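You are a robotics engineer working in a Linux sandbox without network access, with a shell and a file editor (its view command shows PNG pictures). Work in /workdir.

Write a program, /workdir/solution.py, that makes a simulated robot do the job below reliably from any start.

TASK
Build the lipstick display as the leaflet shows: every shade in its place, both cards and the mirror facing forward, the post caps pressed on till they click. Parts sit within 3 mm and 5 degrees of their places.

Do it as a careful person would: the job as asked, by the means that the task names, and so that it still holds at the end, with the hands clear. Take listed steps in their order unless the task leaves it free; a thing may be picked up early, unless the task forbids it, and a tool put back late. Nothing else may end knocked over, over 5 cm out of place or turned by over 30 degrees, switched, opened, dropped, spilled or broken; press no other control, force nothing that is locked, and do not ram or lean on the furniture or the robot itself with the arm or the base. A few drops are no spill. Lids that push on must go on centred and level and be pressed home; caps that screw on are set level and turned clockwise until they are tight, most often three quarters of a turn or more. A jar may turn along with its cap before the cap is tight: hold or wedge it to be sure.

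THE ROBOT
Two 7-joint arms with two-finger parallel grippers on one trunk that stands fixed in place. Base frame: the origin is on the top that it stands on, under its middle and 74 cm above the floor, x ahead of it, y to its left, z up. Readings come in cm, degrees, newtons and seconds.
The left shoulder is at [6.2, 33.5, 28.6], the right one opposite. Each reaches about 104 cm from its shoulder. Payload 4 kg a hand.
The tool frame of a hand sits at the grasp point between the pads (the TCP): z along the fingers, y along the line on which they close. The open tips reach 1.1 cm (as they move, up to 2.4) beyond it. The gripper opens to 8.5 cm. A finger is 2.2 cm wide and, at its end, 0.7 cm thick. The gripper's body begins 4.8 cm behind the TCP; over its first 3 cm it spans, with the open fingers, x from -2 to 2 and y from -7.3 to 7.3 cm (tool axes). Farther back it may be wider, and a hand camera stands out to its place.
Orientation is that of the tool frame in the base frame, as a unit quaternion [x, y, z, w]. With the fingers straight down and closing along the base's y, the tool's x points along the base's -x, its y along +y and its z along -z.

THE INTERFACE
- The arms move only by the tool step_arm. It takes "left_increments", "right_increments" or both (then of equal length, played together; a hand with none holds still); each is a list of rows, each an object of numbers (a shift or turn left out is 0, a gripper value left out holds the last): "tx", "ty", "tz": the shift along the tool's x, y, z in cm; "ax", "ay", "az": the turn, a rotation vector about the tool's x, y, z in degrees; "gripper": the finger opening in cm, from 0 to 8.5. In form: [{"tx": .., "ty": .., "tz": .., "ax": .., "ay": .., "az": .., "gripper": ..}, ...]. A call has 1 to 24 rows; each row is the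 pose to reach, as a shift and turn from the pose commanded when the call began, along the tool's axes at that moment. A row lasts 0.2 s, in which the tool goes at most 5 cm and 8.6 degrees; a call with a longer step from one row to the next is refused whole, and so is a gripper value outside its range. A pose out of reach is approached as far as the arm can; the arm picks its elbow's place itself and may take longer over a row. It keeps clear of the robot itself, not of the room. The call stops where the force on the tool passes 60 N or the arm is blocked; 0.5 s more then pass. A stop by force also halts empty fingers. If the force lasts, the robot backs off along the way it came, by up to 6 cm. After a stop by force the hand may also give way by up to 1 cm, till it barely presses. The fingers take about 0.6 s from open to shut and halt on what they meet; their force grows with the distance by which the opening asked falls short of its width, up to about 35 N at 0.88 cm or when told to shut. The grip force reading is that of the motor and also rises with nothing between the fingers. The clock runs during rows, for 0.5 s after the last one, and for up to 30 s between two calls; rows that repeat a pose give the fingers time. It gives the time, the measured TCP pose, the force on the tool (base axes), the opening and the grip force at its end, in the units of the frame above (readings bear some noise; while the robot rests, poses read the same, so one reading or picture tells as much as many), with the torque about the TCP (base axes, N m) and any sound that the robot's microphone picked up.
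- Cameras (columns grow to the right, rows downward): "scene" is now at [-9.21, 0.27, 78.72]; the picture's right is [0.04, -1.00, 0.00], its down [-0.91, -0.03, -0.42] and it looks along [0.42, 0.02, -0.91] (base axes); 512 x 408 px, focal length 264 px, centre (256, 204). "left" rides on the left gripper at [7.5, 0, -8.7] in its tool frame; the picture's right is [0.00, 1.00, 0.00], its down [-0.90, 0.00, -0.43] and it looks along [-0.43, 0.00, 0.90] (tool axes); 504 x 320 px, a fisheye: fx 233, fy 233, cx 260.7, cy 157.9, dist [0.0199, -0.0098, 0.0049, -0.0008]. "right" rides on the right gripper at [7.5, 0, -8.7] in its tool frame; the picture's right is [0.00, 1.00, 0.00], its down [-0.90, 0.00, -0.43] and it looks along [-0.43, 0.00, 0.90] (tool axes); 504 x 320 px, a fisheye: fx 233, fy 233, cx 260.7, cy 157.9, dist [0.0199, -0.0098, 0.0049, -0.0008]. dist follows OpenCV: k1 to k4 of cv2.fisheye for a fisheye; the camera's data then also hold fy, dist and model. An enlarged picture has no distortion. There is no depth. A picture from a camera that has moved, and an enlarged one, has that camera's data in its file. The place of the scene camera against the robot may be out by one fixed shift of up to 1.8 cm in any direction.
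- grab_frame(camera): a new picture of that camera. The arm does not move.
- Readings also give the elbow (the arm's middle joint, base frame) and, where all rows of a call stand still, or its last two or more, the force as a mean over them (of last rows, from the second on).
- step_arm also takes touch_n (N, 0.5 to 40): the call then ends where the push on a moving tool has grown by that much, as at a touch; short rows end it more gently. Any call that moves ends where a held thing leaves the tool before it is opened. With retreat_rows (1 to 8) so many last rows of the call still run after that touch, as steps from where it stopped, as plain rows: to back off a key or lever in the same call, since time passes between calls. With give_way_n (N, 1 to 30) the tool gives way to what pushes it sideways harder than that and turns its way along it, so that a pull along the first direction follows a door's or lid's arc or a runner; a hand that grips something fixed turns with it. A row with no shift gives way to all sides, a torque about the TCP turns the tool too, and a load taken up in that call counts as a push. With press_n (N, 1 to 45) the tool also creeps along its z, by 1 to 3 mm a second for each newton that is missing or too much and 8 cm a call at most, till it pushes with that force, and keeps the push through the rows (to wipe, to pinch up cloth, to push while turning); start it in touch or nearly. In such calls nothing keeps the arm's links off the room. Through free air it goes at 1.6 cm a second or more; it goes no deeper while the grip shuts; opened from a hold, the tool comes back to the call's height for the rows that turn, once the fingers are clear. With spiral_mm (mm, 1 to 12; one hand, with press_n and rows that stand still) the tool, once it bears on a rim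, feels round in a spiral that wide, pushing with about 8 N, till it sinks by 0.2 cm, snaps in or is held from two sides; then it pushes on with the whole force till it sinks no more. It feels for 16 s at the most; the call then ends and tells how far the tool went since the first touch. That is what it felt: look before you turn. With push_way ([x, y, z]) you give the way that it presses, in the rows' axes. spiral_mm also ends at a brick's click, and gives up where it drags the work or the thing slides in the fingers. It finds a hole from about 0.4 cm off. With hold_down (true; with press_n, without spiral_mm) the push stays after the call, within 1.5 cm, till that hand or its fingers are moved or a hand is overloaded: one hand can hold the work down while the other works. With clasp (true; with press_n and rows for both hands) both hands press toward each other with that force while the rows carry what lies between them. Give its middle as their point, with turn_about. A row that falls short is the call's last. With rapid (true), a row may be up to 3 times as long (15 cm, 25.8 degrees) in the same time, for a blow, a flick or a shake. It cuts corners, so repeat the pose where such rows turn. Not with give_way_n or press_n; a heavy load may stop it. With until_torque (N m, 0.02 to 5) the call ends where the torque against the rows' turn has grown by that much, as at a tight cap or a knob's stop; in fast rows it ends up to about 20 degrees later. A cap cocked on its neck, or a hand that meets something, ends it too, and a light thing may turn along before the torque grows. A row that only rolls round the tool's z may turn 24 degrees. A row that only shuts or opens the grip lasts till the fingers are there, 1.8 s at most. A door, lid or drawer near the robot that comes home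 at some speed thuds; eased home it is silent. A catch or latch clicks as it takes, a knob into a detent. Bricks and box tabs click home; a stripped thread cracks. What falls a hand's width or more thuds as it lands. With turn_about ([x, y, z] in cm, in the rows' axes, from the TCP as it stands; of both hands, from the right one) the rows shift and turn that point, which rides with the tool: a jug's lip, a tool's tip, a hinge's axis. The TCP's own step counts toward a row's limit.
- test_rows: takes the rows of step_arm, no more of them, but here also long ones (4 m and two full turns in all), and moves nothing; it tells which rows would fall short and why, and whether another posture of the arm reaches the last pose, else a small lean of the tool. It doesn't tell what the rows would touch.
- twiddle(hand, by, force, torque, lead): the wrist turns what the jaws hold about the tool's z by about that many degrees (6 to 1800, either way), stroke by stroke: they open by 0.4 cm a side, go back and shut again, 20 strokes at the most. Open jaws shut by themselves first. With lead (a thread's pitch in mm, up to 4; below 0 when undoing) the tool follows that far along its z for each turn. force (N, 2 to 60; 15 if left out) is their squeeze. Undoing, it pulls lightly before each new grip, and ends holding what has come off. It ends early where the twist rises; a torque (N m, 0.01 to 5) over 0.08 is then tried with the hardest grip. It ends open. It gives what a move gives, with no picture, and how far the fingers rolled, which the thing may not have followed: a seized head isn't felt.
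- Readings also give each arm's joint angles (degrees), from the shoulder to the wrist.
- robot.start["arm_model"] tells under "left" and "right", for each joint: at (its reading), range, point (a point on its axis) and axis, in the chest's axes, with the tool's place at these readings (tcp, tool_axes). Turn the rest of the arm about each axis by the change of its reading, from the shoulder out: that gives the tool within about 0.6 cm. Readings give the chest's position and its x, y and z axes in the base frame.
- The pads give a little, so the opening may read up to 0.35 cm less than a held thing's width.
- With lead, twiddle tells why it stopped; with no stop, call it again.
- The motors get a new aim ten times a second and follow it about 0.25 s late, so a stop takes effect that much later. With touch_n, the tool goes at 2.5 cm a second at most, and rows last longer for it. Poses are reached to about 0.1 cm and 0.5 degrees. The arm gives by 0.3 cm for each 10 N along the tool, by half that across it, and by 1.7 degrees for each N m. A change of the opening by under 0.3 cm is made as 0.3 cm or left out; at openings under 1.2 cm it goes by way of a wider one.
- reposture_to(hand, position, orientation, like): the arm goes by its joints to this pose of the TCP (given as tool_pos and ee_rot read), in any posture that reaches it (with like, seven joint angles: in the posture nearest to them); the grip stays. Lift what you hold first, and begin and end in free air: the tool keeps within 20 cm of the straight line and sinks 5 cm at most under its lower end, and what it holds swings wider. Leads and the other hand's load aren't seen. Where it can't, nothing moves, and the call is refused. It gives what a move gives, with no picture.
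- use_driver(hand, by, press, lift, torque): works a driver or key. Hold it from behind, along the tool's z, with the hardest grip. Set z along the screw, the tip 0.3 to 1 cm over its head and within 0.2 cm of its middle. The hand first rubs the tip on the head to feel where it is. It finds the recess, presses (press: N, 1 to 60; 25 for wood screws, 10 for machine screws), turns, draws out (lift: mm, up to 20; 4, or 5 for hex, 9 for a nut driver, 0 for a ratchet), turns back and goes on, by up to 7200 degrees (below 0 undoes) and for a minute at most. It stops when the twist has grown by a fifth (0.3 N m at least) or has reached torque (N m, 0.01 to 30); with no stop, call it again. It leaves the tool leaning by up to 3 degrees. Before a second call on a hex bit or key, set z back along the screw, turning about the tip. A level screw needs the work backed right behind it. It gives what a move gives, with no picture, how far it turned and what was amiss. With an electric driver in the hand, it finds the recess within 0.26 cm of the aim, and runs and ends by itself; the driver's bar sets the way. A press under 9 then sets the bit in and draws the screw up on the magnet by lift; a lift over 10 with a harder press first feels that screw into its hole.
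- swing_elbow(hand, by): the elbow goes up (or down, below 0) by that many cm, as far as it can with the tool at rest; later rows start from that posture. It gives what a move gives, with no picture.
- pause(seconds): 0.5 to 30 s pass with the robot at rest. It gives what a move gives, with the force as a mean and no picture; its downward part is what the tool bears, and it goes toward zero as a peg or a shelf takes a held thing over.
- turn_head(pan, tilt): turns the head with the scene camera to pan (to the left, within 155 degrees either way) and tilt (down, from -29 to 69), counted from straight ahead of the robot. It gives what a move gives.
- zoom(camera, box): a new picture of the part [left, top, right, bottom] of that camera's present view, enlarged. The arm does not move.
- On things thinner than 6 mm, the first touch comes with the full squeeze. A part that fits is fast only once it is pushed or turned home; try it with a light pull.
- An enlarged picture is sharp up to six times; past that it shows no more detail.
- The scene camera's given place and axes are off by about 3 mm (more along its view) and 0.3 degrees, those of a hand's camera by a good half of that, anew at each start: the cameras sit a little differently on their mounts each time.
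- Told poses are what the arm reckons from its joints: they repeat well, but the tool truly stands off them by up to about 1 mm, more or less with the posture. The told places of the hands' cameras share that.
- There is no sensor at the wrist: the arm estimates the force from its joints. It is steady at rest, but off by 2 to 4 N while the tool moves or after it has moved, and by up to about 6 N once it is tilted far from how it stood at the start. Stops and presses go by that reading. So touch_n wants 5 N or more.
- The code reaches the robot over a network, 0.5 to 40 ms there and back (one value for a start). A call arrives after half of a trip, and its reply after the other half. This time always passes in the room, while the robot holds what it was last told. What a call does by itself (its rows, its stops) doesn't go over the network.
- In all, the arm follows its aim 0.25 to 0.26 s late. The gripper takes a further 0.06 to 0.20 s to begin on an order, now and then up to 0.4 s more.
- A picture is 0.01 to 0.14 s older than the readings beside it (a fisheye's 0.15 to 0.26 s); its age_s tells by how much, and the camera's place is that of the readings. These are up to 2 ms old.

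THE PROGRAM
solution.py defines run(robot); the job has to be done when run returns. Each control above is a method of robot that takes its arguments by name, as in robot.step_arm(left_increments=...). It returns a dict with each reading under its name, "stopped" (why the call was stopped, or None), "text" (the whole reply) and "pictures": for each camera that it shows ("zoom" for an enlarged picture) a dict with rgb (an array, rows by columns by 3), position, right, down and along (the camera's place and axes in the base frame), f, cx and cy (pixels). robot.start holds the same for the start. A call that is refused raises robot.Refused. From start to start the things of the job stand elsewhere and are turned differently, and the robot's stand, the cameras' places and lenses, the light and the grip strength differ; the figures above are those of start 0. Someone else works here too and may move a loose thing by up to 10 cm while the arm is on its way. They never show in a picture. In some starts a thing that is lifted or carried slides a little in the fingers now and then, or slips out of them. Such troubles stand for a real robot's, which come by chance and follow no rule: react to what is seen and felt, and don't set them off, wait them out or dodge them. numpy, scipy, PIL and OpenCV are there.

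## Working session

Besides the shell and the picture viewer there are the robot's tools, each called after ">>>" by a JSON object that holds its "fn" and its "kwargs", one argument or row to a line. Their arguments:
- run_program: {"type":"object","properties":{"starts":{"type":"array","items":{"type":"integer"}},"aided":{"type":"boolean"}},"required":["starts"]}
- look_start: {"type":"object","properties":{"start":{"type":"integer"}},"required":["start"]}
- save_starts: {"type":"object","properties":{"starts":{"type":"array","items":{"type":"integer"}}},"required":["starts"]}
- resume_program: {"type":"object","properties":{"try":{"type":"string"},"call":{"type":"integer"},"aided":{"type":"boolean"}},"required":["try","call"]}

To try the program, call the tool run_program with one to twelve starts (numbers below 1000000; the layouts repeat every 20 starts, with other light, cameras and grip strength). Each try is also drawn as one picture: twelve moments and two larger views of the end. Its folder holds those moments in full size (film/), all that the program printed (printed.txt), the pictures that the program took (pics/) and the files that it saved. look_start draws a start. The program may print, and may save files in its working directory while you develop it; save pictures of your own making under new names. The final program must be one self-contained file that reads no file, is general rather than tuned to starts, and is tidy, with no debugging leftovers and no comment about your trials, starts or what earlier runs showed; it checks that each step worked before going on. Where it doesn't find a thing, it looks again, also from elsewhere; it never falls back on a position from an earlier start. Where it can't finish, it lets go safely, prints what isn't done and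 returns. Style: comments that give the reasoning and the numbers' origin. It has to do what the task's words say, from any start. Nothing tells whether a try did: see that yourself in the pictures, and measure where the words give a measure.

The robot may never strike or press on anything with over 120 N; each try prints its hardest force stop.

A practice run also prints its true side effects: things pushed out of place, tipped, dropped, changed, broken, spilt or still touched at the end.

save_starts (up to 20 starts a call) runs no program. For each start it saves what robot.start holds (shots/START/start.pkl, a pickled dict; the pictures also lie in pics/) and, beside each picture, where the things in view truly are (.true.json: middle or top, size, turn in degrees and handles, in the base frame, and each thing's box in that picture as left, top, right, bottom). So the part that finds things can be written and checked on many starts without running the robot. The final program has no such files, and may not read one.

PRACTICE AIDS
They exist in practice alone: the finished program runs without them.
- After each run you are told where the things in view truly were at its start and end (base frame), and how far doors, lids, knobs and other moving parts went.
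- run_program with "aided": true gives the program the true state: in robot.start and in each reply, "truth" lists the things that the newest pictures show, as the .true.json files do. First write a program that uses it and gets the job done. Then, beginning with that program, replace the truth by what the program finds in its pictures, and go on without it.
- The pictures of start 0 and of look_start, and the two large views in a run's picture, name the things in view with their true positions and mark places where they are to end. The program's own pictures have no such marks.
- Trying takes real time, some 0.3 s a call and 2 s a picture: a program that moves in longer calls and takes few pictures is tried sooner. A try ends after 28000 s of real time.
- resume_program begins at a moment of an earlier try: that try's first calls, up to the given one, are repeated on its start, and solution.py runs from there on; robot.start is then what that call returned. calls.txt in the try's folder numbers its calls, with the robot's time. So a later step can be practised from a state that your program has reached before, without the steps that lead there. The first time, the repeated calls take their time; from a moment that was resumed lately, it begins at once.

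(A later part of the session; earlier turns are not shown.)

```bash
cd /workdir && cat src/*.py > solution.py && md5sum solution.py && grep -a "PRINT\|NOTE\|FIND\|IDENT\|PLAN\|ATTEMPT\|CIRCLE\|cpu" runs/072_start80/log.txt | cut -c1-260
```

```text
14e6222b4ffa675050fff1fc2d4b5bca  solution.py
[0 0s] ATTEMPT shade strip
[0 0s] CIRCLE shade strip [37.71 31.41]
[24 991s] IDENT#0 shade strip 3 11 [37.71 31.41  0.5 ] yaw -0.1 tilt 0.0 -> [37.74 31.33  0.48] yaw -0.1 tilt 0.9 TRUE gap [-0.02  0.06  0.02] tilt 0 yaw -90.0
[24 991s] FIND shade strip [37.74 31.33  0.48] yaw -0.1 tilt 0.9 TRUE gap [-0.02  0.06  0.02] tilt 0 yaw -90.0 [([37.7, 31.4, 2.4], 0)]
[24 991s] ATTEMPT wand pot
[24 991s] PLAN wand pot [20.11 47.44  0.  ] yaw -0.0 tilt 0.0 -> left pick yaw -135 to [33. 12.  1.] 0 put yaw -60 lean 10 cost 2.2
[47 1027s] NOTE dropped wand pot [28.54 42.1   9.88] yaw -113.2 tilt 0.4
[48 1029s] PRINT Trouble: the wand pot has slipped out of the fingers.
[49 1030s] CIRCLE wand pot [28.54 42.09]
[73 1049s] IDENT#1 wand pot 3 11 [28.54 42.1   0.  ] yaw -113.2 tilt 0.4 -> [27.91 43.68  1.74] yaw -1.8 tilt 89.9 TRUE gap [-0.11  0.12  0.06] tilt 90 yaw 88.0
[73 1049s] FIND wand pot [27.91 43.68  1.74] yaw -1.8 tilt 89.9 TRUE gap [-0.11  0.12  0.06] tilt 90 yaw 88.0 [([31.2, 43.7, 1.8], 90)]
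[73 1049s] ATTEMPT shade strip
[73 1049s] PLAN shade strip [37.74 31.33  0.48] yaw -0.1 tilt 0.9 -> left pick yaw 90 to [26. -1.  1.] 0 put yaw 90 lean 0 cost 2.8
[131 1115s] ATTEMPT wand pot
[131 1115s] PLAN wand pot [27.91 43.68  1.74] yaw -1.8 tilt 89.9 -> left pick yaw 178 to [47. 10.  0.] 0 put yaw 60 lean 60 cost 2.1
[167 1164s] PLAN wand pot [47.04 10.03  0.  ] yaw 60.0 tilt 0.0 -> left pick yaw 150 to [33. 12.  1.] 0 put yaw -60 lean 0 cost 2.4
[208 1213s] ATTEMPT red lipstick
[208 1213s] PLAN red lipstick [  8.06 -18.     0.  ] yaw -0.0 tilt 0.0 -> left pick yaw -135 to [29.  8.  1.] 0 put yaw 135 lean 0 cost 2.1
[248 1258s] ATTEMPT orange lipstick
[248 1258s] PLAN orange lipstick [ 23.01 -48.44   0.  ] yaw -0.0 tilt 0.0 -> right pick yaw -120 to [29.  4.  1.] 0 put yaw -120 lean 10 cost 3.6
[279 1298s] NOTE dropped orange lipstick [ 36.95 -35.17   9.74] yaw -120.0 tilt 0.5
[280 1299s] PRINT Trouble: the orange lipstick has slipped out of the fingers.
[281 1301s] CIRCLE orange lipstick [ 36.93 -35.19]
[306 1320s] IDENT#2 orange lipstick 3 11 [ 36.95 -35.18   0.  ] yaw -120.0 tilt 0.5 -> False
[437 1443s] CIRCLE orange lipstick [ 30.92 -34.06]
[461 1464s] IDENT#3 orange lipstick 3 10 [ 33.49 -36.18   1.04] yaw 144.5 tilt 90.0 -> [ 33.56 -36.13   1.03] yaw 146.7 tilt 90.2 TRUE gap [ 0.09  0.02 -0.02] tilt 90 yaw 56.0
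[461 1464s] FIND orange lipstick [ 33.56 -36.13   1.03] yaw 146.7 tilt 90.2 TRUE gap [ 0.09  0.02 -0.02] tilt 90 yaw 56.0 [([30.6, -34.1, 1.0], 90)]
[461 1464s] ATTEMPT pink lipstick
[461 1464s] PLAN pink lipstick [  7.71 -13.15   0.  ] yaw -0.0 tilt 0.0 -> left pick yaw 90 to [29.  1.  1.] 0 put yaw 15 lean 0 cost 2.0
[491 1516s] NOTE dropped pink lipstick [23.73 -4.53  9.56] yaw 37.4 tilt 0.5
[492 1518s] PRINT Trouble: the pink lipstick has slipped out of the fingers.
[493 1520s] CIRCLE pink lipstick [23.74 -4.54]
[517 1536s] IDENT#4 pink lipstick 3 11 [23.73 -4.53  0.  ] yaw 37.4 tilt 0.5 -> False
[641 1659s] CIRCLE pink lipstick [36.42 31.83]
[674 1698s] IDENT#5 pink lipstick 3 10 [38.82 39.48  3.49] yaw -90.0 tilt 90.0 -> False
[674 1698s] CIRCLE pink lipstick [ 8.28 -5.55]
[699 1726s] IDENT#6 pink lipstick 3 10 [ 8.89 -6.91  1.04] yaw 112.8 tilt 90.0 -> [ 8.53 -6.95  1.01] yaw 106.7 tilt 89.3 TRUE gap [ 0.02 -0.04 -0.05] tilt 90 yaw 17.0
[699 1726s] FIND pink lipstick [ 8.53 -6.95  1.01] yaw 106.7 tilt 89.3 TRUE gap [ 0.02 -0.04 -0.05] tilt 90 yaw 17.0 [([7.5, -3.5, 1.0], 90)]
[699 1726s] ATTEMPT purple lipstick
[699 1726s] PLAN purple lipstick [ 27.72 -35.36   0.  ] yaw -0.0 tilt 0.0 -> right pick yaw 180 to [29. -3.  1.] 0 put yaw -30 lean 10 cost 2.0
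[748 1795s] ATTEMPT beige lipstick
[748 1795s] PLAN beige lipstick [ 20.09 -11.98   0.  ] yaw -0.0 tilt 0.0 -> right pick yaw -120 to [29. -7.  1.] 0 put yaw -60 lean 10 cost 3.2
[771 1818s] NOTE dropped beige lipstick [24.74 -8.68  9.96] yaw -86.8 tilt 0.8
[772 1820s] PRINT Trouble: the beige lipstick has slipped out of the fingers.
[773 1821s] CIRCLE beige lipstick [24.71 -8.71]
[797 1840s] IDENT#7 beige lipstick 3 11 [24.74 -8.68  0.  ] yaw -86.8 tilt 0.8 -> False
[929 1974s] CIRCLE beige lipstick [18.11 -9.39]
[953 1992s] IDENT#8 beige lipstick 3 10 [21.76 -9.03  1.04] yaw -177.5 tilt 90.0 -> [21.83 -9.34  0.98] yaw 179.8 tilt 90.0 TRUE gap [0.12 0.13 0.01] tilt 90 yaw -90.0
[953 1992s] FIND beige lipstick [21.83 -9.34  0.98] yaw 179.8 tilt 90.0 TRUE gap [0.12 0.13 0.01] tilt 90 yaw -90.0 [([18.3, -9.2, 1.0], 90)]
[953 1992s] ATTEMPT brown lipstick
[953 1992s] PLAN brown lipstick [ 22.89 -41.27   0.  ] yaw -0.0 tilt 0.0 -> right pick yaw 150 to [ 29. -10.   1.] 0 put yaw -30 lean 10 cost 2.1
[995 2050s] ATTEMPT orange lipstick
[995 2050s] PLAN orange lipstick [ 33.56 -36.13   1.03] yaw 146.7 tilt 90.2 -> left pick yaw -33 to [ 17. -20.   0.] 0 put yaw 0 lean 60 cost 7.3
[1030 2104s] PRINT Trouble: the orange lipstick has slipped out of the fingers.
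[1030 2104s] CIRCLE orange lipstick [ 30.61 -34.33]
[1063 2147s] IDENT#9 orange lipstick 3 11 [ 33.65 -36.35   1.03] yaw -33.6 tilt 90.2 -> False
[1192 2268s] CIRCLE orange lipstick [ 31.82 -31.22]
[1216 2291s] IDENT#10 orange lipstick 3 11 [ 33.65 -36.35   1.03] yaw -33.6 tilt 90.2 -> [ 28.88 -32.69   1.11] yaw 22.3 tilt 91.3 TRUE gap [-0.06  0.01 -0.03] tilt 90 yaw -67.0
[1216 2291s] FIND orange lipstick [ 28.88 -32.69   1.11] yaw 22.3 tilt 91.3 TRUE gap [-0.06  0.01 -0.03] tilt 90 yaw -67.0 [([32.2, -31.3, 1.0], 90)]
[1216 2291s] ATTEMPT pink lipstick
[1216 2291s] PLAN pink lipstick [ 8.53 -6.95  1.01] yaw 106.7 tilt 89.3 -> left pick yaw 107 to [19. -3.  1.] 90 put yaw 120 lean 120 cost 3.3
[1224 2323s] PLAN pink lipstick [ 8.53 -6.95  1.01] yaw 106.7 tilt 89.3 -> left pick yaw 107 to [17. -4.  1.] 90 put yaw 90 lean 120 cost 3.3
[1225 2323s] PLAN pink lipstick [ 8.53 -6.95  1.01] yaw 106.7 tilt 89.3 -> left pick yaw 107 to [15. -3.  1.] 90 put yaw 60 lean 120 cost 3.5
[1226 2323s] PLAN pink lipstick [ 8.53 -6.95  1.01] yaw 106.7 tilt 89.3 -> left pick yaw 107 to [20. -2.  1.] 90 put yaw 150 lean 120 cost 5.9
[1227 2323s] PLAN pink lipstick [ 8.53 -6.95  1.01] yaw 106.7 tilt 89.3 -> left pick yaw 107 to [19. -3.  1.] 90 put yaw 120 lean 120 cost 3.3
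[1228 2323s] PLAN pink lipstick [ 8.53 -6.95  1.01] yaw 106.7 tilt 89.3 -> left pick yaw 107 to [17. -4.  1.] 90 put yaw 90 lean 120 cost 3.3
[1229 2323s] PLAN pink lipstick [ 8.53 -6.95  1.01] yaw 106.7 tilt 89.3 -> left pick yaw 107 to [15. -3.  1.] 90 put yaw 60 lean 120 cost 3.5
[1230 2323s] PLAN pink lipstick [ 8.53 -6.95  1.01] yaw 106.7 tilt 89.3 -> left pick yaw 107 to [20. -2.  1.] 90 put yaw 150 lean 120 cost 5.9
[1231 2323s] PLAN pink lipstick [ 8.53 -6.95  1.01] yaw 106.7 tilt 89.3 -> left pick yaw 107 to [10. -8.  1.] 90 put yaw 60 lean 120 cost 5.2
[1232 2323s] PLAN pink lipstick [ 8.53 -6.95  1.01] yaw 106.7 tilt 89.3 -> left pick yaw 107 to [10. -8.  1.] 90 put yaw 60 lean 120 cost 5.2
[1233 2323s] PLAN pink lipstick [ 8.53 -6.95  1.01] yaw 106.7 tilt 89.3 -> left pick yaw 107 to [12. -4.  1.] 90 put yaw 90 lean 120 cost 7.6
[1234 2323s] PLAN pink lipstick [ 8.53 -6.95  1.01] yaw 106.7 tilt 89.3 -> left pick yaw 107 to [12. -4.  1.] 90 put yaw 90 lean 120 cost 7.6
[1235 2323s] PLAN pink lipstick [ 8.53 -6.95  1.01] yaw 106.7 tilt 89.3 -> left pick yaw 107 to [17.  1.  1.] 90 put yaw 90 lean 120 cost 6.6
[1236 2323s] PLAN pink lipstick [ 8.53 -6.95  1.01] yaw 106.7 tilt 89.3 -> left pick yaw 107 to [19.  2.  1.] 90 put yaw 120 lean 120 cost 7.3
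[1237 2323s] PLAN pink lipstick [ 8.53 -6.95  1.01] yaw 106.7 tilt 89.3 -> left pick yaw 107 to [17.  1.  1.] 90 put yaw 90 lean 120 cost 6.6
[1238 2323s] PLAN pink lipstick [ 8.53 -6.95  1.01] yaw 106.7 tilt 89.3 -> left pick yaw 107 to [19.  2.  1.] 90 put yaw 120 lean 120 cost 7.3
[1239 2323s] PLAN pink lipstick [ 8.53 -6.95  1.01] yaw 106.7 tilt 89.3 -> left pick yaw 107 to [14.  2.  1.] 90 put yaw 120 lean 120 cost 6.6
[1240 2323s] PLAN pink lipstick [ 8.53 -6.95  1.01] yaw 106.7 tilt 89.3 -> left pick yaw 107 to [14.  2.  1.] 90 put yaw 120 lean 120 cost 6.6
[1241 2323s] PLAN pink lipstick [ 8.53 -6.95  1.01] yaw 106.7 tilt 89.3 -> left pick yaw 107 to [ 16. -15.   1.] 90 put yaw 180 lean 120 cost 7.0
[1242 2323s] PLAN pink lipstick [ 8.53 -6.95  1.01] yaw 106.7 tilt 89.3 -> left pick yaw 107 to [ 15. -17.   1.] 90 put yaw 150 lean 120 cost 7.0
[1243 2323s] PLAN pink lipstick [ 8.53 -6.95  1.01] yaw 106.7 tilt 89.3 -> left pick yaw 107 to [ 14. -18.   1.] 90 put yaw 120 lean 120 cost 7.0
[1244 2323s] PLAN pink lipstick [ 8.53 -6.95  1.01] yaw 106.7 tilt 89.3 -> left pick yaw 107 to [ 16. -15.   1.] 90 put yaw 180 lean 120 cost 7.0
[1245 2323s] PLAN pink lipstick [ 8.53 -6.95  1.01] yaw 106.7 tilt 89.3 -> left pick yaw 107 to [ 15. -17.   1.] 90 put yaw 150 lean 120 cost 7.0
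[1246 2323s] PLAN pink lipstick [ 8.53 -6.95  1.01] yaw 106.7 tilt 89.3 -> left pick yaw 107 to [ 14. -18.   1.] 90 put yaw 120 lean 120 cost 7.0
[1247 2323s] PLAN pink lipstick [ 8.53 -6.95  1.01] yaw 106.7 tilt 89.3 -> left pick yaw 107 to [17.  6.  1.] 90 put yaw 90 lean 120 cost 6.6
[1248 2323s] PLAN pink lipstick [ 8.53 -6.95  1.01] yaw 106.7 tilt 89.3 -> left pick yaw 107 to [19.  7.  1.] 90 put yaw 120 lean 120 cost 6.6
[1249 2323s] PLAN pink lipstick [ 8.53 -6.95  1.01] yaw 106.7 tilt 89.3 -> left pick yaw 107 to [20. 12.  1.] 90 put yaw -150 lean 120 cost 7.9
[1250 2323s] PLAN pink lipstick [ 8.53 -6.95  1.01] yaw 106.7 tilt 89.3 -> left pick yaw 107 to [17.  6.  1.] 90 put yaw 90 lean 120 cost 6.6
[1251 2323s] PLAN pink lipstick [ 8.53 -6.95  1.01] yaw 106.7 tilt 89.3 -> left pick yaw 107 to [19.  7.  1.] 90 put yaw 120 lean 120 cost 6.6
[1252 2323s] PLAN pink lipstick [ 8.53 -6.95  1.01] yaw 106.7 tilt 89.3 -> left pick yaw 107 to [20. 12.  1.] 90 put yaw -150 lean 120 cost 7.9
[1253 2323s] PLAN pink lipstick [ 8.53 -6.95  1.01] yaw 106.7 tilt 89.3 -> left pick yaw 107 to [15. 12.  1.] 90 put yaw -150 lean 120 cost 6.4
[1254 2323s] PLAN pink lipstick [ 8.53 -6.95  1.01] yaw 106.7 tilt 89.3 -> left pick yaw 107 to [14.  7.  1.] 90 put yaw 120 lean 120 cost 6.5
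[1255 2323s] PLAN pink lipstick [ 8.53 -6.95  1.01] yaw 106.7 tilt 89.3 -> left pick yaw 107 to [ 8. 10.  1.] 90 put yaw 0 lean 120 cost 8.8
[1256 2323s] PLAN pink lipstick [ 8.53 -6.95  1.01] yaw 106.7 tilt 89.3 -> left pick yaw 107 to [15. 12.  1.] 90 put yaw -150 lean 120 cost 6.4
[1257 2323s] PLAN pink lipstick [ 8.53 -6.95  1.01] yaw 106.7 tilt 89.3 -> left pick yaw 107 to [14.  7.  1.] 90 put yaw 120 lean 120 cost 6.5
[1258 2323s] PLAN pink lipstick [ 8.53 -6.95  1.01] yaw 106.7 tilt 89.3 -> left pick yaw 107 to [ 8. 10.  1.] 90 put yaw 0 lean 120 cost 8.8
[1259 2323s] PLAN pink lipstick [ 8.53 -6.95  1.01] yaw 106.7 tilt 89.3 -> left pick yaw 107 to [ 14. -18.   1.] 90 put yaw -30 lean 120 cost 7.1
[1260 2323s] PLAN pink lipstick [ 8.53 -6.95  1.01] yaw 106.7 tilt 89.3 -> left pick yaw 107 to [ 13. -20.   1.] 90 put yaw 0 lean 120 cost 7.1
[1261 2323s] PLAN pink lipstick [ 8.53 -6.95  1.01] yaw 106.7 tilt 89.3 -> left pick yaw 107 to [ 20. -22.   1.] 90 put yaw 150 lean 120 cost 8.5
[1262 2323s] PLAN pink lipstick [ 8.53 -6.95  1.01] yaw 106.7 tilt 89.3 -> left pick yaw 107 to [ 14. -18.   1.] 90 put yaw -30 lean 120 cost 7.1
[1263 2323s] PLAN pink lipstick [ 8.53 -6.95  1.01] yaw 106.7 tilt 89.3 -> left pick yaw 107 to [ 13. -20.   1.] 90 put yaw 0 lean 120 cost 7.1
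[1264 2323s] PLAN pink lipstick [ 8.53 -6.95  1.01] yaw 106.7 tilt 89.3 -> left pick yaw 107 to [ 20. -22.   1.] 90 put yaw 150 lean 120 cost 8.5
[1265 2323s] PLAN pink lipstick [ 8.53 -6.95  1.01] yaw 106.7 tilt 89.3 -> left pick yaw 107 to [ 16. -20.   1.] 90 put yaw 180 lean 120 cost 7.1
[1266 2323s] PLAN pink lipstick [ 8.53 -6.95  1.01] yaw 106.7 tilt 89.3 -> left pick yaw 107 to [ 15. -22.   1.] 90 put yaw 150 lean 120 cost 7.1
[1267 2323s] PLAN pink lipstick [ 8.53 -6.95  1.01] yaw 106.7 tilt 89.3 -> left pick yaw 107 to [ 16. -20.   1.] 90 put yaw 180 lean 120 cost 7.1
[1268 2323s] PLAN pink lipstick [ 8.53 -6.95  1.01] yaw 106.7 tilt 89.3 -> left pick yaw 107 to [ 15. -22.   1.] 90 put yaw 150 lean 120 cost 7.1
[1269 2323s] PLAN pink lipstick [ 8.53 -6.95  1.01] yaw 106.7 tilt 89.3 -> left pick yaw 107 to [20. 17.  1.] 90 put yaw -150 lean 120 cost 6.4
[1270 2323s] PLAN pink lipstick [ 8.53 -6.95  1.01] yaw 106.7 tilt 89.3 -> left pick yaw 107 to [17. 11.  1.] 90 put yaw 90 lean 120 cost 6.5
[1271 2323s] PLAN pink lipstick [ 8.53 -6.95  1.01] yaw 106.7 tilt 89.3 -> left pick yaw 107 to [19. 12.  1.] 90 put yaw 120 lean 120 cost 6.5
[1272 2323s] PLAN pink lipstick [ 8.53 -6.95  1.01] yaw 106.7 tilt 89.3 -> left pick yaw 107 to [21. 15.  1.] 90 put yaw 180 lean 120 cost 11.8
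[1273 2323s] PLAN pink lipstick [ 8.53 -6.95  1.01] yaw 106.7 tilt 89.3 -> left pick yaw 107 to [20. 17.  1.] 90 put yaw -150 lean 120 cost 6.4
[1274 2323s] PLAN pink lipstick [ 8.53 -6.95  1.01] yaw 106.7 tilt 89.3 -> left pick yaw 107 to [17. 11.  1.] 90 put yaw 90 lean 120 cost 6.5
[1275 2323s] PLAN pink lipstick [ 8.53 -6.95  1.01] yaw 106.7 tilt 89.3 -> left pick yaw 107 to [19. 12.  1.] 90 put yaw 120 lean 120 cost 6.5
[1276 2323s] PLAN pink lipstick [ 8.53 -6.95  1.01] yaw 106.7 tilt 89.3 -> left pick yaw 107 to [21. 15.  1.] 90 put yaw 180 lean 120 cost 11.8
[1277 2323s] PLAN pink lipstick [ 8.53 -6.95  1.01] yaw 106.7 tilt 89.3 -> left pick yaw 107 to [16. 15.  1.] 90 put yaw 180 lean 120 cost 6.4
[1278 2323s] PLAN pink lipstick [ 8.53 -6.95  1.01] yaw 106.7 tilt 89.3 -> left pick yaw 107 to [14. 12.  1.] 90 put yaw 120 lean 120 cost 6.4
[1279 2323s] PLAN pink lipstick [ 8.53 -6.95  1.01] yaw 106.7 tilt 89.3 -> left pick yaw 107 to [16. 15.  1.] 90 put yaw 180 lean 120 cost 6.4
[1280 2323s] PLAN pink lipstick [ 8.53 -6.95  1.01] yaw 106.7 tilt 89.3 -> left pick yaw 107 to [14. 12.  1.] 90 put yaw 120 lean 120 cost 6.4
[1281 2323s] PLAN pink lipstick [ 8.53 -6.95  1.01] yaw 106.7 tilt 89.3 -> left pick yaw 107 to [ 21. -25.   1.] 90 put yaw 180 lean 120 cost 7.2
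[1282 2323s] PLAN pink lipstick [ 8.53 -6.95  1.01] yaw 106.7 tilt 89.3 -> left pick yaw 107 to [ 14. -23.   1.] 90 put yaw -30 lean 120 cost 8.0
[1283 2323s] PLAN pink lipstick [ 8.53 -6.95  1.01] yaw 106.7 tilt 89.3 -> left pick yaw 107 to [ 21. -25.   1.] 90 put yaw 180 lean 120 cost 7.2
[1284 2323s] PLAN pink lipstick [ 8.53 -6.95  1.01] yaw 106.7 tilt 89.3 -> left pick yaw 107 to [ 14. -23.   1.] 90 put yaw -30 lean 120 cost 8.0
[1285 2323s] PLAN pink lipstick [ 8.53 -6.95  1.01] yaw 106.7 tilt 89.3 -> left pick yaw 107 to [ 19. -23.   1.] 90 put yaw -30 lean 120 cost 7.3
[1286 2323s] PLAN pink lipstick [ 8.53 -6.95  1.01] yaw 106.7 tilt 89.3 -> left pick yaw 107 to [ 26. -25.   1.] 90 put yaw 180 lean 120 cost 7.3
[1287 2323s] PLAN pink lipstick [ 8.53 -6.95  1.01] yaw 106.7 tilt 89.3 -> left pick yaw 107 to [ 19. -23.   1.] 90 put yaw -30 lean 120 cost 7.3
[1288 2323s] PLAN pink lipstick [ 8.53 -6.95  1.01] yaw 106.7 tilt 89.3 -> left pick yaw 107 to [ 26. -25.   1.] 90 put yaw 180 lean 120 cost 7.3
[1289 2323s] PLAN pink lipstick [ 8.53 -6.95  1.01] yaw 106.7 tilt 89.3 -> left pick yaw 107 to [20. 22.  1.] 90 put yaw -150 lean 120 cost 6.3
[1290 2323s] PLAN pink lipstick [ 8.53 -6.95  1.01] yaw 106.7 tilt 89.3 -> left pick yaw 107 to [15. 17.  1.] 90 put yaw 60 lean 120 cost 6.3
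[1291 2323s] PLAN pink lipstick [ 8.53 -6.95  1.01] yaw 106.7 tilt 89.3 -> left pick yaw 107 to [17. 16.  1.] 90 put yaw 90 lean 120 cost 6.4
[1292 2323s] PLAN pink lipstick [ 8.53 -6.95  1.01] yaw 106.7 tilt 89.3 -> left pick yaw 107 to [19. 17.  1.] 90 put yaw 120 lean 120 cost 6.4
[1293 2323s] PLAN pink lipstick [ 8.53 -6.95  1.01] yaw 106.7 tilt 89.3 -> left pick yaw 107 to [20. 22.  1.] 90 put yaw -150 lean 120 cost 6.3
[1294 2323s] PLAN pink lipstick [ 8.53 -6.95  1.01] yaw 106.7 tilt 89.3 -> left pick yaw 107 to [15. 17.  1.] 90 put yaw 60 lean 120 cost 6.3
[1295 2323s] PLAN pink lipstick [ 8.53 -6.95  1.01] yaw 106.7 tilt 89.3 -> left pick yaw 107 to [17. 16.  1.] 90 put yaw 90 lean 120 cost 6.4
[1296 2323s] PLAN pink lipstick [ 8.53 -6.95  1.01] yaw 106.7 tilt 89.3 -> left pick yaw 107 to [19. 17.  1.] 90 put yaw 120 lean 120 cost 6.4
[1297 2323s] PLAN pink lipstick [ 8.53 -6.95  1.01] yaw 106.7 tilt 89.3 -> left pick yaw 107 to [20. 17.  1.] 90 put yaw 60 lean 120 cost 6.4
[1298 2323s] PLAN pink lipstick [ 8.53 -6.95  1.01] yaw 106.7 tilt 89.3 -> left pick yaw 107 to [25. 22.  1.] 90 put yaw -150 lean 120 cost 6.4
[1299 2323s] PLAN pink lipstick [ 8.53 -6.95  1.01] yaw 106.7 tilt 89.3 -> left pick yaw 107 to [26. 20.  1.] 90 put yaw 180 lean 120 cost 6.4
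[1300 2323s] PLAN pink lipstick [ 8.53 -6.95  1.01] yaw 106.7 tilt 89.3 -> left pick yaw 107 to [24. 23.  1.] 90 put yaw -120 lean 120 cost 7.3
[1301 2323s] PLAN pink lipstick [ 8.53 -6.95  1.01] yaw 106.7 tilt 89.3 -> left pick yaw 107 to [20. 17.  1.] 90 put yaw 60 lean 120 cost 6.4
[1302 2323s] PLAN pink lipstick [ 8.53 -6.95  1.01] yaw 106.7 tilt 89.3 -> left pick yaw 107 to [25. 22.  1.] 90 put yaw -150 lean 120 cost 6.4
[1303 2323s] PLAN pink lipstick [ 8.53 -6.95  1.01] yaw 106.7 tilt 89.3 -> left pick yaw 107 to [26. 20.  1.] 90 put yaw 180 lean 120 cost 6.4
[1304 2323s] PLAN pink lipstick [ 8.53 -6.95  1.01] yaw 106.7 tilt 89.3 -> left pick yaw 107 to [24. 23.  1.] 90 put yaw -120 lean 120 cost 7.3
[1305 2323s] PLAN pink lipstick [ 8.53 -6.95  1.01] yaw 106.7 tilt 89.3 -> left pick yaw 107 to [15. 18.  1.] 90 put yaw 150 lean 120 cost 6.3
[1306 2323s] PLAN pink lipstick [ 8.53 -6.95  1.01] yaw 106.7 tilt 89.3 -> left pick yaw 107 to [14. 17.  1.] 90 put yaw 120 lean 120 cost 6.3
[1307 2323s] PLAN pink lipstick [ 8.53 -6.95  1.01] yaw 106.7 tilt 89.3 -> left pick yaw 107 to [15. 18.  1.] 90 put yaw 150 lean 120 cost 6.3
[1308 2323s] PLAN pink lipstick [ 8.53 -6.95  1.01] yaw 106.7 tilt 89.3 -> left pick yaw 107 to [14. 17.  1.] 90 put yaw 120 lean 120 cost 6.3
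[1309 2323s] PLAN pink lipstick [ 8.53 -6.95  1.01] yaw 106.7 tilt 89.3 -> left pick yaw 107 to [31. 20.  1.] 90 put yaw 180 lean 120 cost 6.5
[1310 2323s] PLAN pink lipstick [ 8.53 -6.95  1.01] yaw 106.7 tilt 89.3 -> left pick yaw 107 to [31. 20.  1.] 90 put yaw 180 lean 120 cost 6.5
[1311 2323s] PLAN pink lipstick [ 8.53 -6.95  1.01] yaw 106.7 tilt 89.3 -> left pick yaw 107 to [ 35. -23.   1.] 90 put yaw -150 lean 120 cost 9.6
[1312 2323s] PLAN pink lipstick [ 8.53 -6.95  1.01] yaw 106.7 tilt 89.3 -> left pick yaw 107 to [ 35. -23.   1.] 90 put yaw -150 lean 120 cost 9.6
[1313 2323s] PLAN pink lipstick [ 8.53 -6.95  1.01] yaw 106.7 tilt 89.3 -> left pick yaw 107 to [ 25. -28.   1.] 90 put yaw -150 lean 120 cost 7.4
[1314 2323s] PLAN pink lipstick [ 8.53 -6.95  1.01] yaw 106.7 tilt 89.3 -> left pick yaw 107 to [ 25. -28.   1.] 90 put yaw -150 lean 120 cost 7.4
[1315 2323s] PLAN pink lipstick [ 8.53 -6.95  1.01] yaw 106.7 tilt 89.3 -> left pick yaw 107 to [17. 21.  1.] 90 put yaw 90 lean 120 cost 6.3
[1316 2323s] PLAN pink lipstick [ 8.53 -6.95  1.01] yaw 106.7 tilt 89.3 -> left pick yaw 107 to [17. 21.  1.] 90 put yaw 90 lean 120 cost 6.3
[1317 2323s] PLAN pink lipstick [ 8.53 -6.95  1.01] yaw 106.7 tilt 89.3 -> left pick yaw 107 to [24. 28.  1.] 90 put yaw -120 lean 120 cost 6.3
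[1318 2323s] PLAN pink lipstick [ 8.53 -6.95  1.01] yaw 106.7 tilt 89.3 -> left pick yaw 107 to [25. 27.  1.] 90 put yaw -150 lean 120 cost 6.4
[1319 2323s] PLAN pink lipstick [ 8.53 -6.95  1.01] yaw 106.7 tilt 89.3 -> left pick yaw 107 to [26. 25.  1.] 90 put yaw 180 lean 120 cost 6.4
[1320 2323s] PLAN pink lipstick [ 8.53 -6.95  1.01] yaw 106.7 tilt 89.3 -> left pick yaw 107 to [20. 22.  1.] 90 put yaw 60 lean 120 cost 8.0
[1321 2323s] PLAN pink lipstick [ 8.53 -6.95  1.01] yaw 106.7 tilt 89.3 -> left pick yaw 107 to [24. 28.  1.] 90 put yaw -120 lean 120 cost 6.3
[1322 2323s] PLAN pink lipstick [ 8.53 -6.95  1.01] yaw 106.7 tilt 89.3 -> left pick yaw 107 to [25. 27.  1.] 90 put yaw -150 lean 120 cost 6.4
[1323 2323s] PLAN pink lipstick [ 8.53 -6.95  1.01] yaw 106.7 tilt 89.3 -> left pick yaw 107 to [26. 25.  1.] 90 put yaw 180 lean 120 cost 6.4
[1324 2323s] PLAN pink lipstick [ 8.53 -6.95  1.01] yaw 106.7 tilt 89.3 -> left pick yaw 107 to [20. 22.  1.] 90 put yaw 60 lean 120 cost 8.0
[1325 2323s] PLAN pink lipstick [ 8.53 -6.95  1.01] yaw 106.7 tilt 89.3 -> left pick yaw 107 to [10. 22.  1.] 90 put yaw 60 lean 120 cost 9.1
[1326 2323s] PLAN pink lipstick [ 8.53 -6.95  1.01] yaw 106.7 tilt 89.3 -> left pick yaw 107 to [10. 22.  1.] 90 put yaw 60 lean 120 cost 9.1
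[1327 2323s] PLAN pink lipstick [ 8.53 -6.95  1.01] yaw 106.7 tilt 89.3 -> left pick yaw 107 to [29. 28.  1.] 90 put yaw -120 lean 120 cost 6.4
[1328 2323s] PLAN pink lipstick [ 8.53 -6.95  1.01] yaw 106.7 tilt 89.3 -> left pick yaw 107 to [30. 27.  1.] 90 put yaw -150 lean 120 cost 6.5
[1329 2323s] PLAN pink lipstick [ 8.53 -6.95  1.01] yaw 106.7 tilt 89.3 -> left pick yaw 107 to [31. 25.  1.] 90 put yaw 180 lean 120 cost 6.5
[1330 2323s] PLAN pink lipstick [ 8.53 -6.95  1.01] yaw 106.7 tilt 89.3 -> left pick yaw 107 to [30. 23.  1.] 90 put yaw 150 lean 120 cost 8.6
[1331 2323s] PLAN pink lipstick [ 8.53 -6.95  1.01] yaw 106.7 tilt 89.3 -> left pick yaw 107 to [29. 28.  1.] 90 put yaw -120 lean 120 cost 6.4
[1332 2323s] PLAN pink lipstick [ 8.53 -6.95  1.01] yaw 106.7 tilt 89.3 -> left pick yaw 107 to [30. 27.  1.] 90 put yaw -150 lean 120 cost 6.5
[1333 2323s] PLAN pink lipstick [ 8.53 -6.95  1.01] yaw 106.7 tilt 89.3 -> left pick yaw 107 to [31. 25.  1.] 90 put yaw 180 lean 120 cost 6.5
[1334 2323s] PLAN pink lipstick [ 8.53 -6.95  1.01] yaw 106.7 tilt 89.3 -> left pick yaw 107 to [30. 23.  1.] 90 put yaw 150 lean 120 cost 8.6
[1335 2323s] PLAN pink lipstick [ 8.53 -6.95  1.01] yaw 106.7 tilt 89.3 -> left pick yaw 107 to [ 33. -25.   1.] 90 put yaw 0 lean 120 cost 7.4
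[1336 2323s] PLAN pink lipstick [ 8.53 -6.95  1.01] yaw 106.7 tilt 89.3 -> left pick yaw 107 to [ 33. -25.   1.] 90 put yaw 0 lean 120 cost 7.4
[1353 2528s] PRINT Trouble: the pink lipstick lay out of the fingers' reach and has been drawn aside.
[1354 2530s] CIRCLE pink lipstick [16.08  1.61]
[1378 2547s] IDENT#11 pink lipstick 3 11 [17.15 -1.88  1.01] yaw 107.0 tilt 89.3 -> [17.19 -1.92  1.01] yaw 107.7 tilt 90.7 TRUE gap [0.02 0.04 0.03] tilt 90 yaw 18.0
[1378 2547s] FIND pink lipstick [17.19 -1.92  1.01] yaw 107.7 tilt 90.7 TRUE gap [0.02 0.04 0.03] tilt 90 yaw 18.0 [([16.1, 1.6, 1.0], 90)]
[1378 2547s] ATTEMPT beige lipstick
[1378 2547s] PLAN beige lipstick [21.83 -9.34  0.98] yaw 179.8 tilt 90.0 -> left pick yaw 0 to [ 12. -10.   0.] 0 put yaw -30 lean 60 cost 3.4
[1379 2547s] PLAN beige lipstick [21.83 -9.34  0.98] yaw 179.8 tilt 90.0 -> left pick yaw 0 to [ 12. -10.   0.] 0 put yaw -30 lean 60 cost 3.4
[1380 2547s] PLAN beige lipstick [21.83 -9.34  0.98] yaw 179.8 tilt 90.0 -> left pick yaw 0 to [ 12. -25.   0.] 0 put yaw 0 lean 60 cost 3.5
[1415 2603s] PLAN beige lipstick [ 12.02 -24.99   0.  ] yaw -0.0 tilt 0.0 -> left pick yaw -135 to [29. -7.  1.] 0 put yaw 60 lean 20 cost 4.8
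[1456 2652s] ATTEMPT orange lipstick
[1456 2652s] PLAN orange lipstick [ 28.88 -32.69   1.11] yaw 22.3 tilt 91.3 -> right pick yaw -158 to [ 37. -30.   0.] 0 put yaw -60 lean 60 cost 5.2
[1499 2714s] PLAN orange lipstick [ 36.97 -30.04   0.  ] yaw -60.0 tilt 0.0 -> right pick yaw 180 to [29.  4.  1.] 0 put yaw -135 lean 0 cost 3.9
[1541 2763s] ATTEMPT pink lipstick
[1541 2763s] PLAN pink lipstick [17.19 -1.92  1.01] yaw 107.7 tilt 90.7 -> right pick yaw -72 to [12.  0.  0.] 0 put yaw 30 lean 60 cost 7.0
[1577 2806s] PLAN pink lipstick [12.05  0.03  0.  ] yaw 30.0 tilt 0.0 -> right pick yaw -165 to [29.  1.  1.] 0 put yaw -120 lean 10 cost 3.3
[1624 2862s] PRINT The display is built.
[1624 2862s] cpu 324 MB 536
```

```bash
cd /workdir && md5sum solution.py && cat src/*.py | md5sum && wc -l solution.py && ls
```

```text
14e6222b4ffa675050fff1fc2d4b5bca  solution.py
14e6222b4ffa675050fff1fc2d4b5bca  -
2188 solution.py
__pycache__
dev
pics
runs
shots
solution.py
src
start0
tmp
```

>>> {"fn": "run_program", "kwargs": {
  "starts": [88,89,90,91]
}}

```text
start 88: the program ran to its end; ended at 1402 s after 1171 calls; force stops 0; side effects: none; picture: runs/073_start88/film.png
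truly, at the start (base frame, cm): grooved post middle [42.0, 40.0, 8.9], turned -90.0 degrees; grooved post middle [42.0, 34.0, 8.9], turned -90.0 degrees; header card middle [46.3, 31.5, 4.0], turned -90.0 degrees; shade strip middle [37.7, 31.5, 2.4], turned -90.0 degrees; round mirror middle [42.0, 24.5, 6.6], turned -90.0 degrees; gloss riser middle [57.3, 22.7, 2.2], turned 114.0 degrees; wand pot middle [58.2, 40.1, 3.4], turned 5.0 degrees; red tester lipstick middle [15.8, -36.1, 3.6], turned -93.0 degrees; orange tester lipstick middle [53.7, -10.3, 3.6], turned 170.0 degrees; pink tester lipstick middle [17.5, -11.8, 3.6], turned -37.0 degrees; purple tester lipstick middle [34.1, -47.3, 3.6], turned 110.0 degrees; beige tester lipstick middle [10.7, -45.9, 3.6], turned 8.0 degrees; brown tester lipstick middle [53.3, 0.0, 3.6], turned 62.0 degrees; pink tester gloss middle [31.3, -25.5, 3.9], turned -109.0 degrees; orange tester gloss middle [28.4, -33.8, 3.9], turned -76.0 degrees; red tester gloss middle [35.2, -22.5, 3.9], turned -85.0 degrees
truly, at the end (base frame, cm): grooved post middle [39.2, 10.5, 9.2], turned -90.0 degrees; grooved post middle [39.2, -12.5, 9.2], turned 90.0 degrees; header card middle [39.2, -1.0, 13.1], turned -90.0 degrees; shade strip middle [25.7, -1.0, 2.7], turned -90.0 degrees; round mirror middle [33.0, -13.8, 6.9], turned -90.0 degrees; gloss riser middle [34.1, -1.0, 3.0], turned 90.0 degrees; wand pot middle [33.0, 11.7, 4.2], turned -70.0 degrees; orange tester lipstick middle [28.8, 4.4, 4.4], turned -175.0 degrees; pink tester lipstick middle [28.8, 0.8, 4.4], turned -127.0 degrees; purple tester lipstick middle [28.8, -2.8, 4.4], turned -175.0 degrees; beige tester lipstick middle [28.8, -6.3, 4.4], turned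 -157.0 degrees; brown tester lipstick middle [28.9, -10.0, 4.4], turned 152.0 degrees; pink tester gloss middle [34.1, 5.1, 7.3], turned -90.0 degrees; orange tester gloss middle [34.0, 1.0, 7.3], turned -90.0 degrees; red tester gloss middle [34.1, -2.9, 7.3], turned -90.0 degrees; purple tester gloss middle [34.1, -7.0, 7.3], turned -90.0 degrees
The display is built.

start 89: the program ran to its end; ended at 1679 s after 1435 calls; force stops 0; side effects: none; picture: runs/073_start89/film.png
truly, at the start (base frame, cm): grooved post middle [37.0, 35.0, 8.9], turned -90.0 degrees; grooved post middle [37.0, 29.0, 8.9], turned -90.0 degrees; header card middle [41.3, 26.5, 4.0], turned -90.0 degrees; shade strip middle [32.7, 26.5, 2.4], turned -90.0 degrees; round mirror middle [37.0, 19.5, 6.6], turned -90.0 degrees; gloss riser middle [11.1, 20.9, 2.2], turned -157.0 degrees; wand pot middle [47.4, 25.4, 3.4], turned -76.0 degrees; red tester lipstick middle [48.7, -10.9, 3.6], turned -50.0 degrees; orange tester lipstick middle [11.8, -3.5, 3.6], turned -123.0 degrees; pink tester lipstick middle [13.7, -27.4, 3.6], turned 43.0 degrees; purple tester lipstick middle [23.4, -46.3, 3.6], turned 13.0 degrees; beige tester lipstick middle [15.1, -44.7, 3.6], turned -1.0 degrees; brown tester lipstick middle [27.7, -36.1, 3.6], turned 11.0 degrees; pink tester gloss middle [36.9, -43.1, 3.9], turned -54.0 degrees; orange tester gloss middle [26.5, -41.7, 3.9], turned -74.0 degrees; red tester gloss middle [39.9, -16.0, 3.9], turned -57.0 degrees
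truly, at the end (base frame, cm): grooved post middle [34.2, 5.5, 9.2], turned -90.0 degrees; grooved post middle [34.2, -17.5, 9.2], turned 90.0 degrees; header card middle [34.2, -6.1, 13.1], turned -90.0 degrees; shade strip middle [20.7, -6.0, 2.7], turned -90.0 degrees; round mirror middle [28.0, -18.8, 6.9], turned -90.0 degrees; gloss riser middle [28.9, -5.9, 3.0], turned -90.0 degrees; wand pot middle [28.1, 6.7, 4.2], turned -121.0 degrees; red tester lipstick middle [23.8, 3.0, 4.4], turned 26.0 degrees; orange tester lipstick middle [23.9, -0.6, 4.4], turned 162.0 degrees; pink tester lipstick middle [23.8, -4.3, 4.4], turned -78.0 degrees; beige tester lipstick middle [23.8, -11.4, 4.4], turned 164.0 degrees; brown tester lipstick middle [23.8, -14.9, 4.4], turned 150.0 degrees; pink tester gloss middle [29.0, 0.1, 7.3], turned -90.0 degrees; orange tester gloss middle [29.0, -3.9, 7.3], turned -90.0 degrees; red tester gloss middle [28.9, -7.9, 7.3], turned -90.0 degrees; purple tester gloss middle [28.9, -12.0, 7.3], turned -90.0 degrees
Trouble: the purple gloss has slipped out of the fingers.
Trouble: the wand pot is not at the place where it should be.
The display is built.

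start 90: the program ran to its end; ended at 2068 s after 1764 calls; force stops 0; side effects: none; picture: runs/073_start90/film.png
truly, at the start (base frame, cm): grooved post middle [42.0, 40.0, 8.9], turned -90.0 degrees; grooved post middle [42.0, 34.0, 8.9], turned -90.0 degrees; header card middle [46.3, 31.5, 4.0], turned -90.0 degrees; shade strip middle [37.7, 31.5, 2.4], turned -90.0 degrees; round mirror middle [42.0, 24.5, 6.6], turned -90.0 degrees; gloss riser middle [11.9, 19.7, 2.2], turned 169.0 degrees; wand pot middle [14.2, -3.3, 3.4], turned 41.0 degrees; red tester lipstick middle [14.9, -20.0, 3.6], turned -86.0 degrees; orange tester lipstick middle [28.4, -35.1, 3.6], turned -93.0 degrees; pink tester lipstick middle [36.0, -39.2, 3.6], turned -121.0 degrees; purple tester lipstick middle [19.4, -36.2, 3.6], turned -33.0 degrees; beige tester lipstick middle [18.1, -40.9, 3.6], turned 72.0 degrees; brown tester lipstick middle [34.4, -32.5, 3.6], turned 13.0 degrees; pink tester gloss middle [42.7, -37.4, 3.9], turned -97.0 degrees; orange tester gloss middle [38.2, -44.4, 3.9], turned -101.0 degrees; red tester gloss middle [29.1, -28.1, 3.9], turned -56.0 degrees
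truly, at the end (base frame, cm): grooved post middle [39.2, 10.5, 9.2], turned -90.0 degrees; grooved post middle [39.2, -12.5, 9.2], turned 90.0 degrees; header card middle [39.1, -1.0, 13.1], turned -90.0 degrees; shade strip middle [25.7, -1.1, 2.7], turned -90.0 degrees; round mirror middle [33.0, -13.8, 6.9], turned -90.0 degrees; gloss riser middle [34.1, -1.0, 3.0], turned -90.0 degrees; wand pot middle [32.9, 11.8, 4.2], turned 115.0 degrees; red tester lipstick middle [28.9, 8.0, 4.4], turned -71.0 degrees; orange tester lipstick middle [28.8, 4.4, 4.4], turned -137.0 degrees; pink tester lipstick middle [28.8, 0.7, 4.4], turned -146.0 degrees; purple tester lipstick middle [28.8, -2.7, 4.4], turned 57.0 degrees; beige tester lipstick middle [28.8, -6.3, 4.4], turned -138.0 degrees; brown tester lipstick middle [28.8, -10.0, 4.4], turned 133.0 degrees; pink tester gloss middle [34.1, 5.0, 7.3], turned 0.0 degrees; orange tester gloss middle [34.0, 1.0, 7.3], turned -90.0 degrees; red tester gloss middle [34.1, -3.0, 7.3], turned -90.0 degrees
Trouble: the pink gloss has slipped out of the fingers.
Trouble: the pink lipstick has slipped out of the fingers.
The display is built.

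start 91: the program ran to its end; ended at 1295 s after 1136 calls; force stops 0; side effects: none; picture: runs/073_start91/film.png
truly, at the start (base frame, cm): grooved post middle [42.0, 40.0, 8.9], turned -90.0 degrees; grooved post middle [42.0, 34.0, 8.9], turned -90.0 degrees; header card middle [46.3, 31.5, 4.0], turned -90.0 degrees; shade strip middle [37.7, 31.5, 2.4], turned -90.0 degrees; round mirror middle [42.0, 24.5, 6.6], turned -90.0 degrees; gloss riser middle [20.1, 37.6, 2.2], turned 80.0 degrees; wand pot middle [55.9, 31.9, 3.4], turned 9.0 degrees; red tester lipstick middle [11.2, -21.8, 3.6], turned 99.0 degrees; orange tester lipstick middle [44.6, -41.1, 3.6], turned -109.0 degrees; pink tester lipstick middle [44.7, -16.4, 3.6], turned -79.0 degrees; purple tester lipstick middle [26.9, -31.1, 3.6], turned 171.0 degrees; beige tester lipstick middle [48.8, 1.0, 3.6], turned 89.0 degrees; brown tester lipstick middle [20.5, -36.4, 3.6], turned 131.0 degrees; pink tester gloss middle [45.2, -30.1, 3.9], turned -114.0 degrees; orange tester gloss middle [39.8, -42.9, 3.9], turned -81.0 degrees; red tester gloss middle [35.6, -22.5, 3.9], turned -52.0 degrees
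truly, at the end (base frame, cm): grooved post middle [39.2, 10.5, 9.2], turned -90.0 degrees; grooved post middle [39.2, -12.5, 9.2], turned 90.0 degrees; header card middle [39.1, -1.0, 13.1], turned -90.0 degrees; shade strip middle [25.6, -1.0, 2.7], turned -90.0 degrees; round mirror middle [33.0, -13.8, 6.9], turned -90.0 degrees; gloss riser middle [34.1, -1.0, 3.0], turned 90.0 degrees; wand pot middle [33.1, 11.8, 4.2], turned -50.0 degrees; red tester lipstick middle [28.8, 8.0, 4.4], turned 23.0 degrees; orange tester lipstick middle [28.8, 4.5, 4.4], turned -34.0 degrees; pink tester lipstick middle [28.8, 0.9, 4.4], turned -109.0 degrees; purple tester lipstick middle [28.7, -2.8, 4.4], turned -69.0 degrees; beige tester lipstick middle [28.8, -6.5, 4.4], turned 164.0 degrees; brown tester lipstick middle [28.8, -9.9, 4.4], turned -95.0 degrees; pink tester gloss middle [34.1, 5.0, 7.3], turned -89.0 degrees; orange tester gloss middle [34.0, 1.0, 7.3], turned -90.0 degrees; red tester gloss middle [34.1, -3.0, 7.3], turned -90.0 degrees
The display is built.
```

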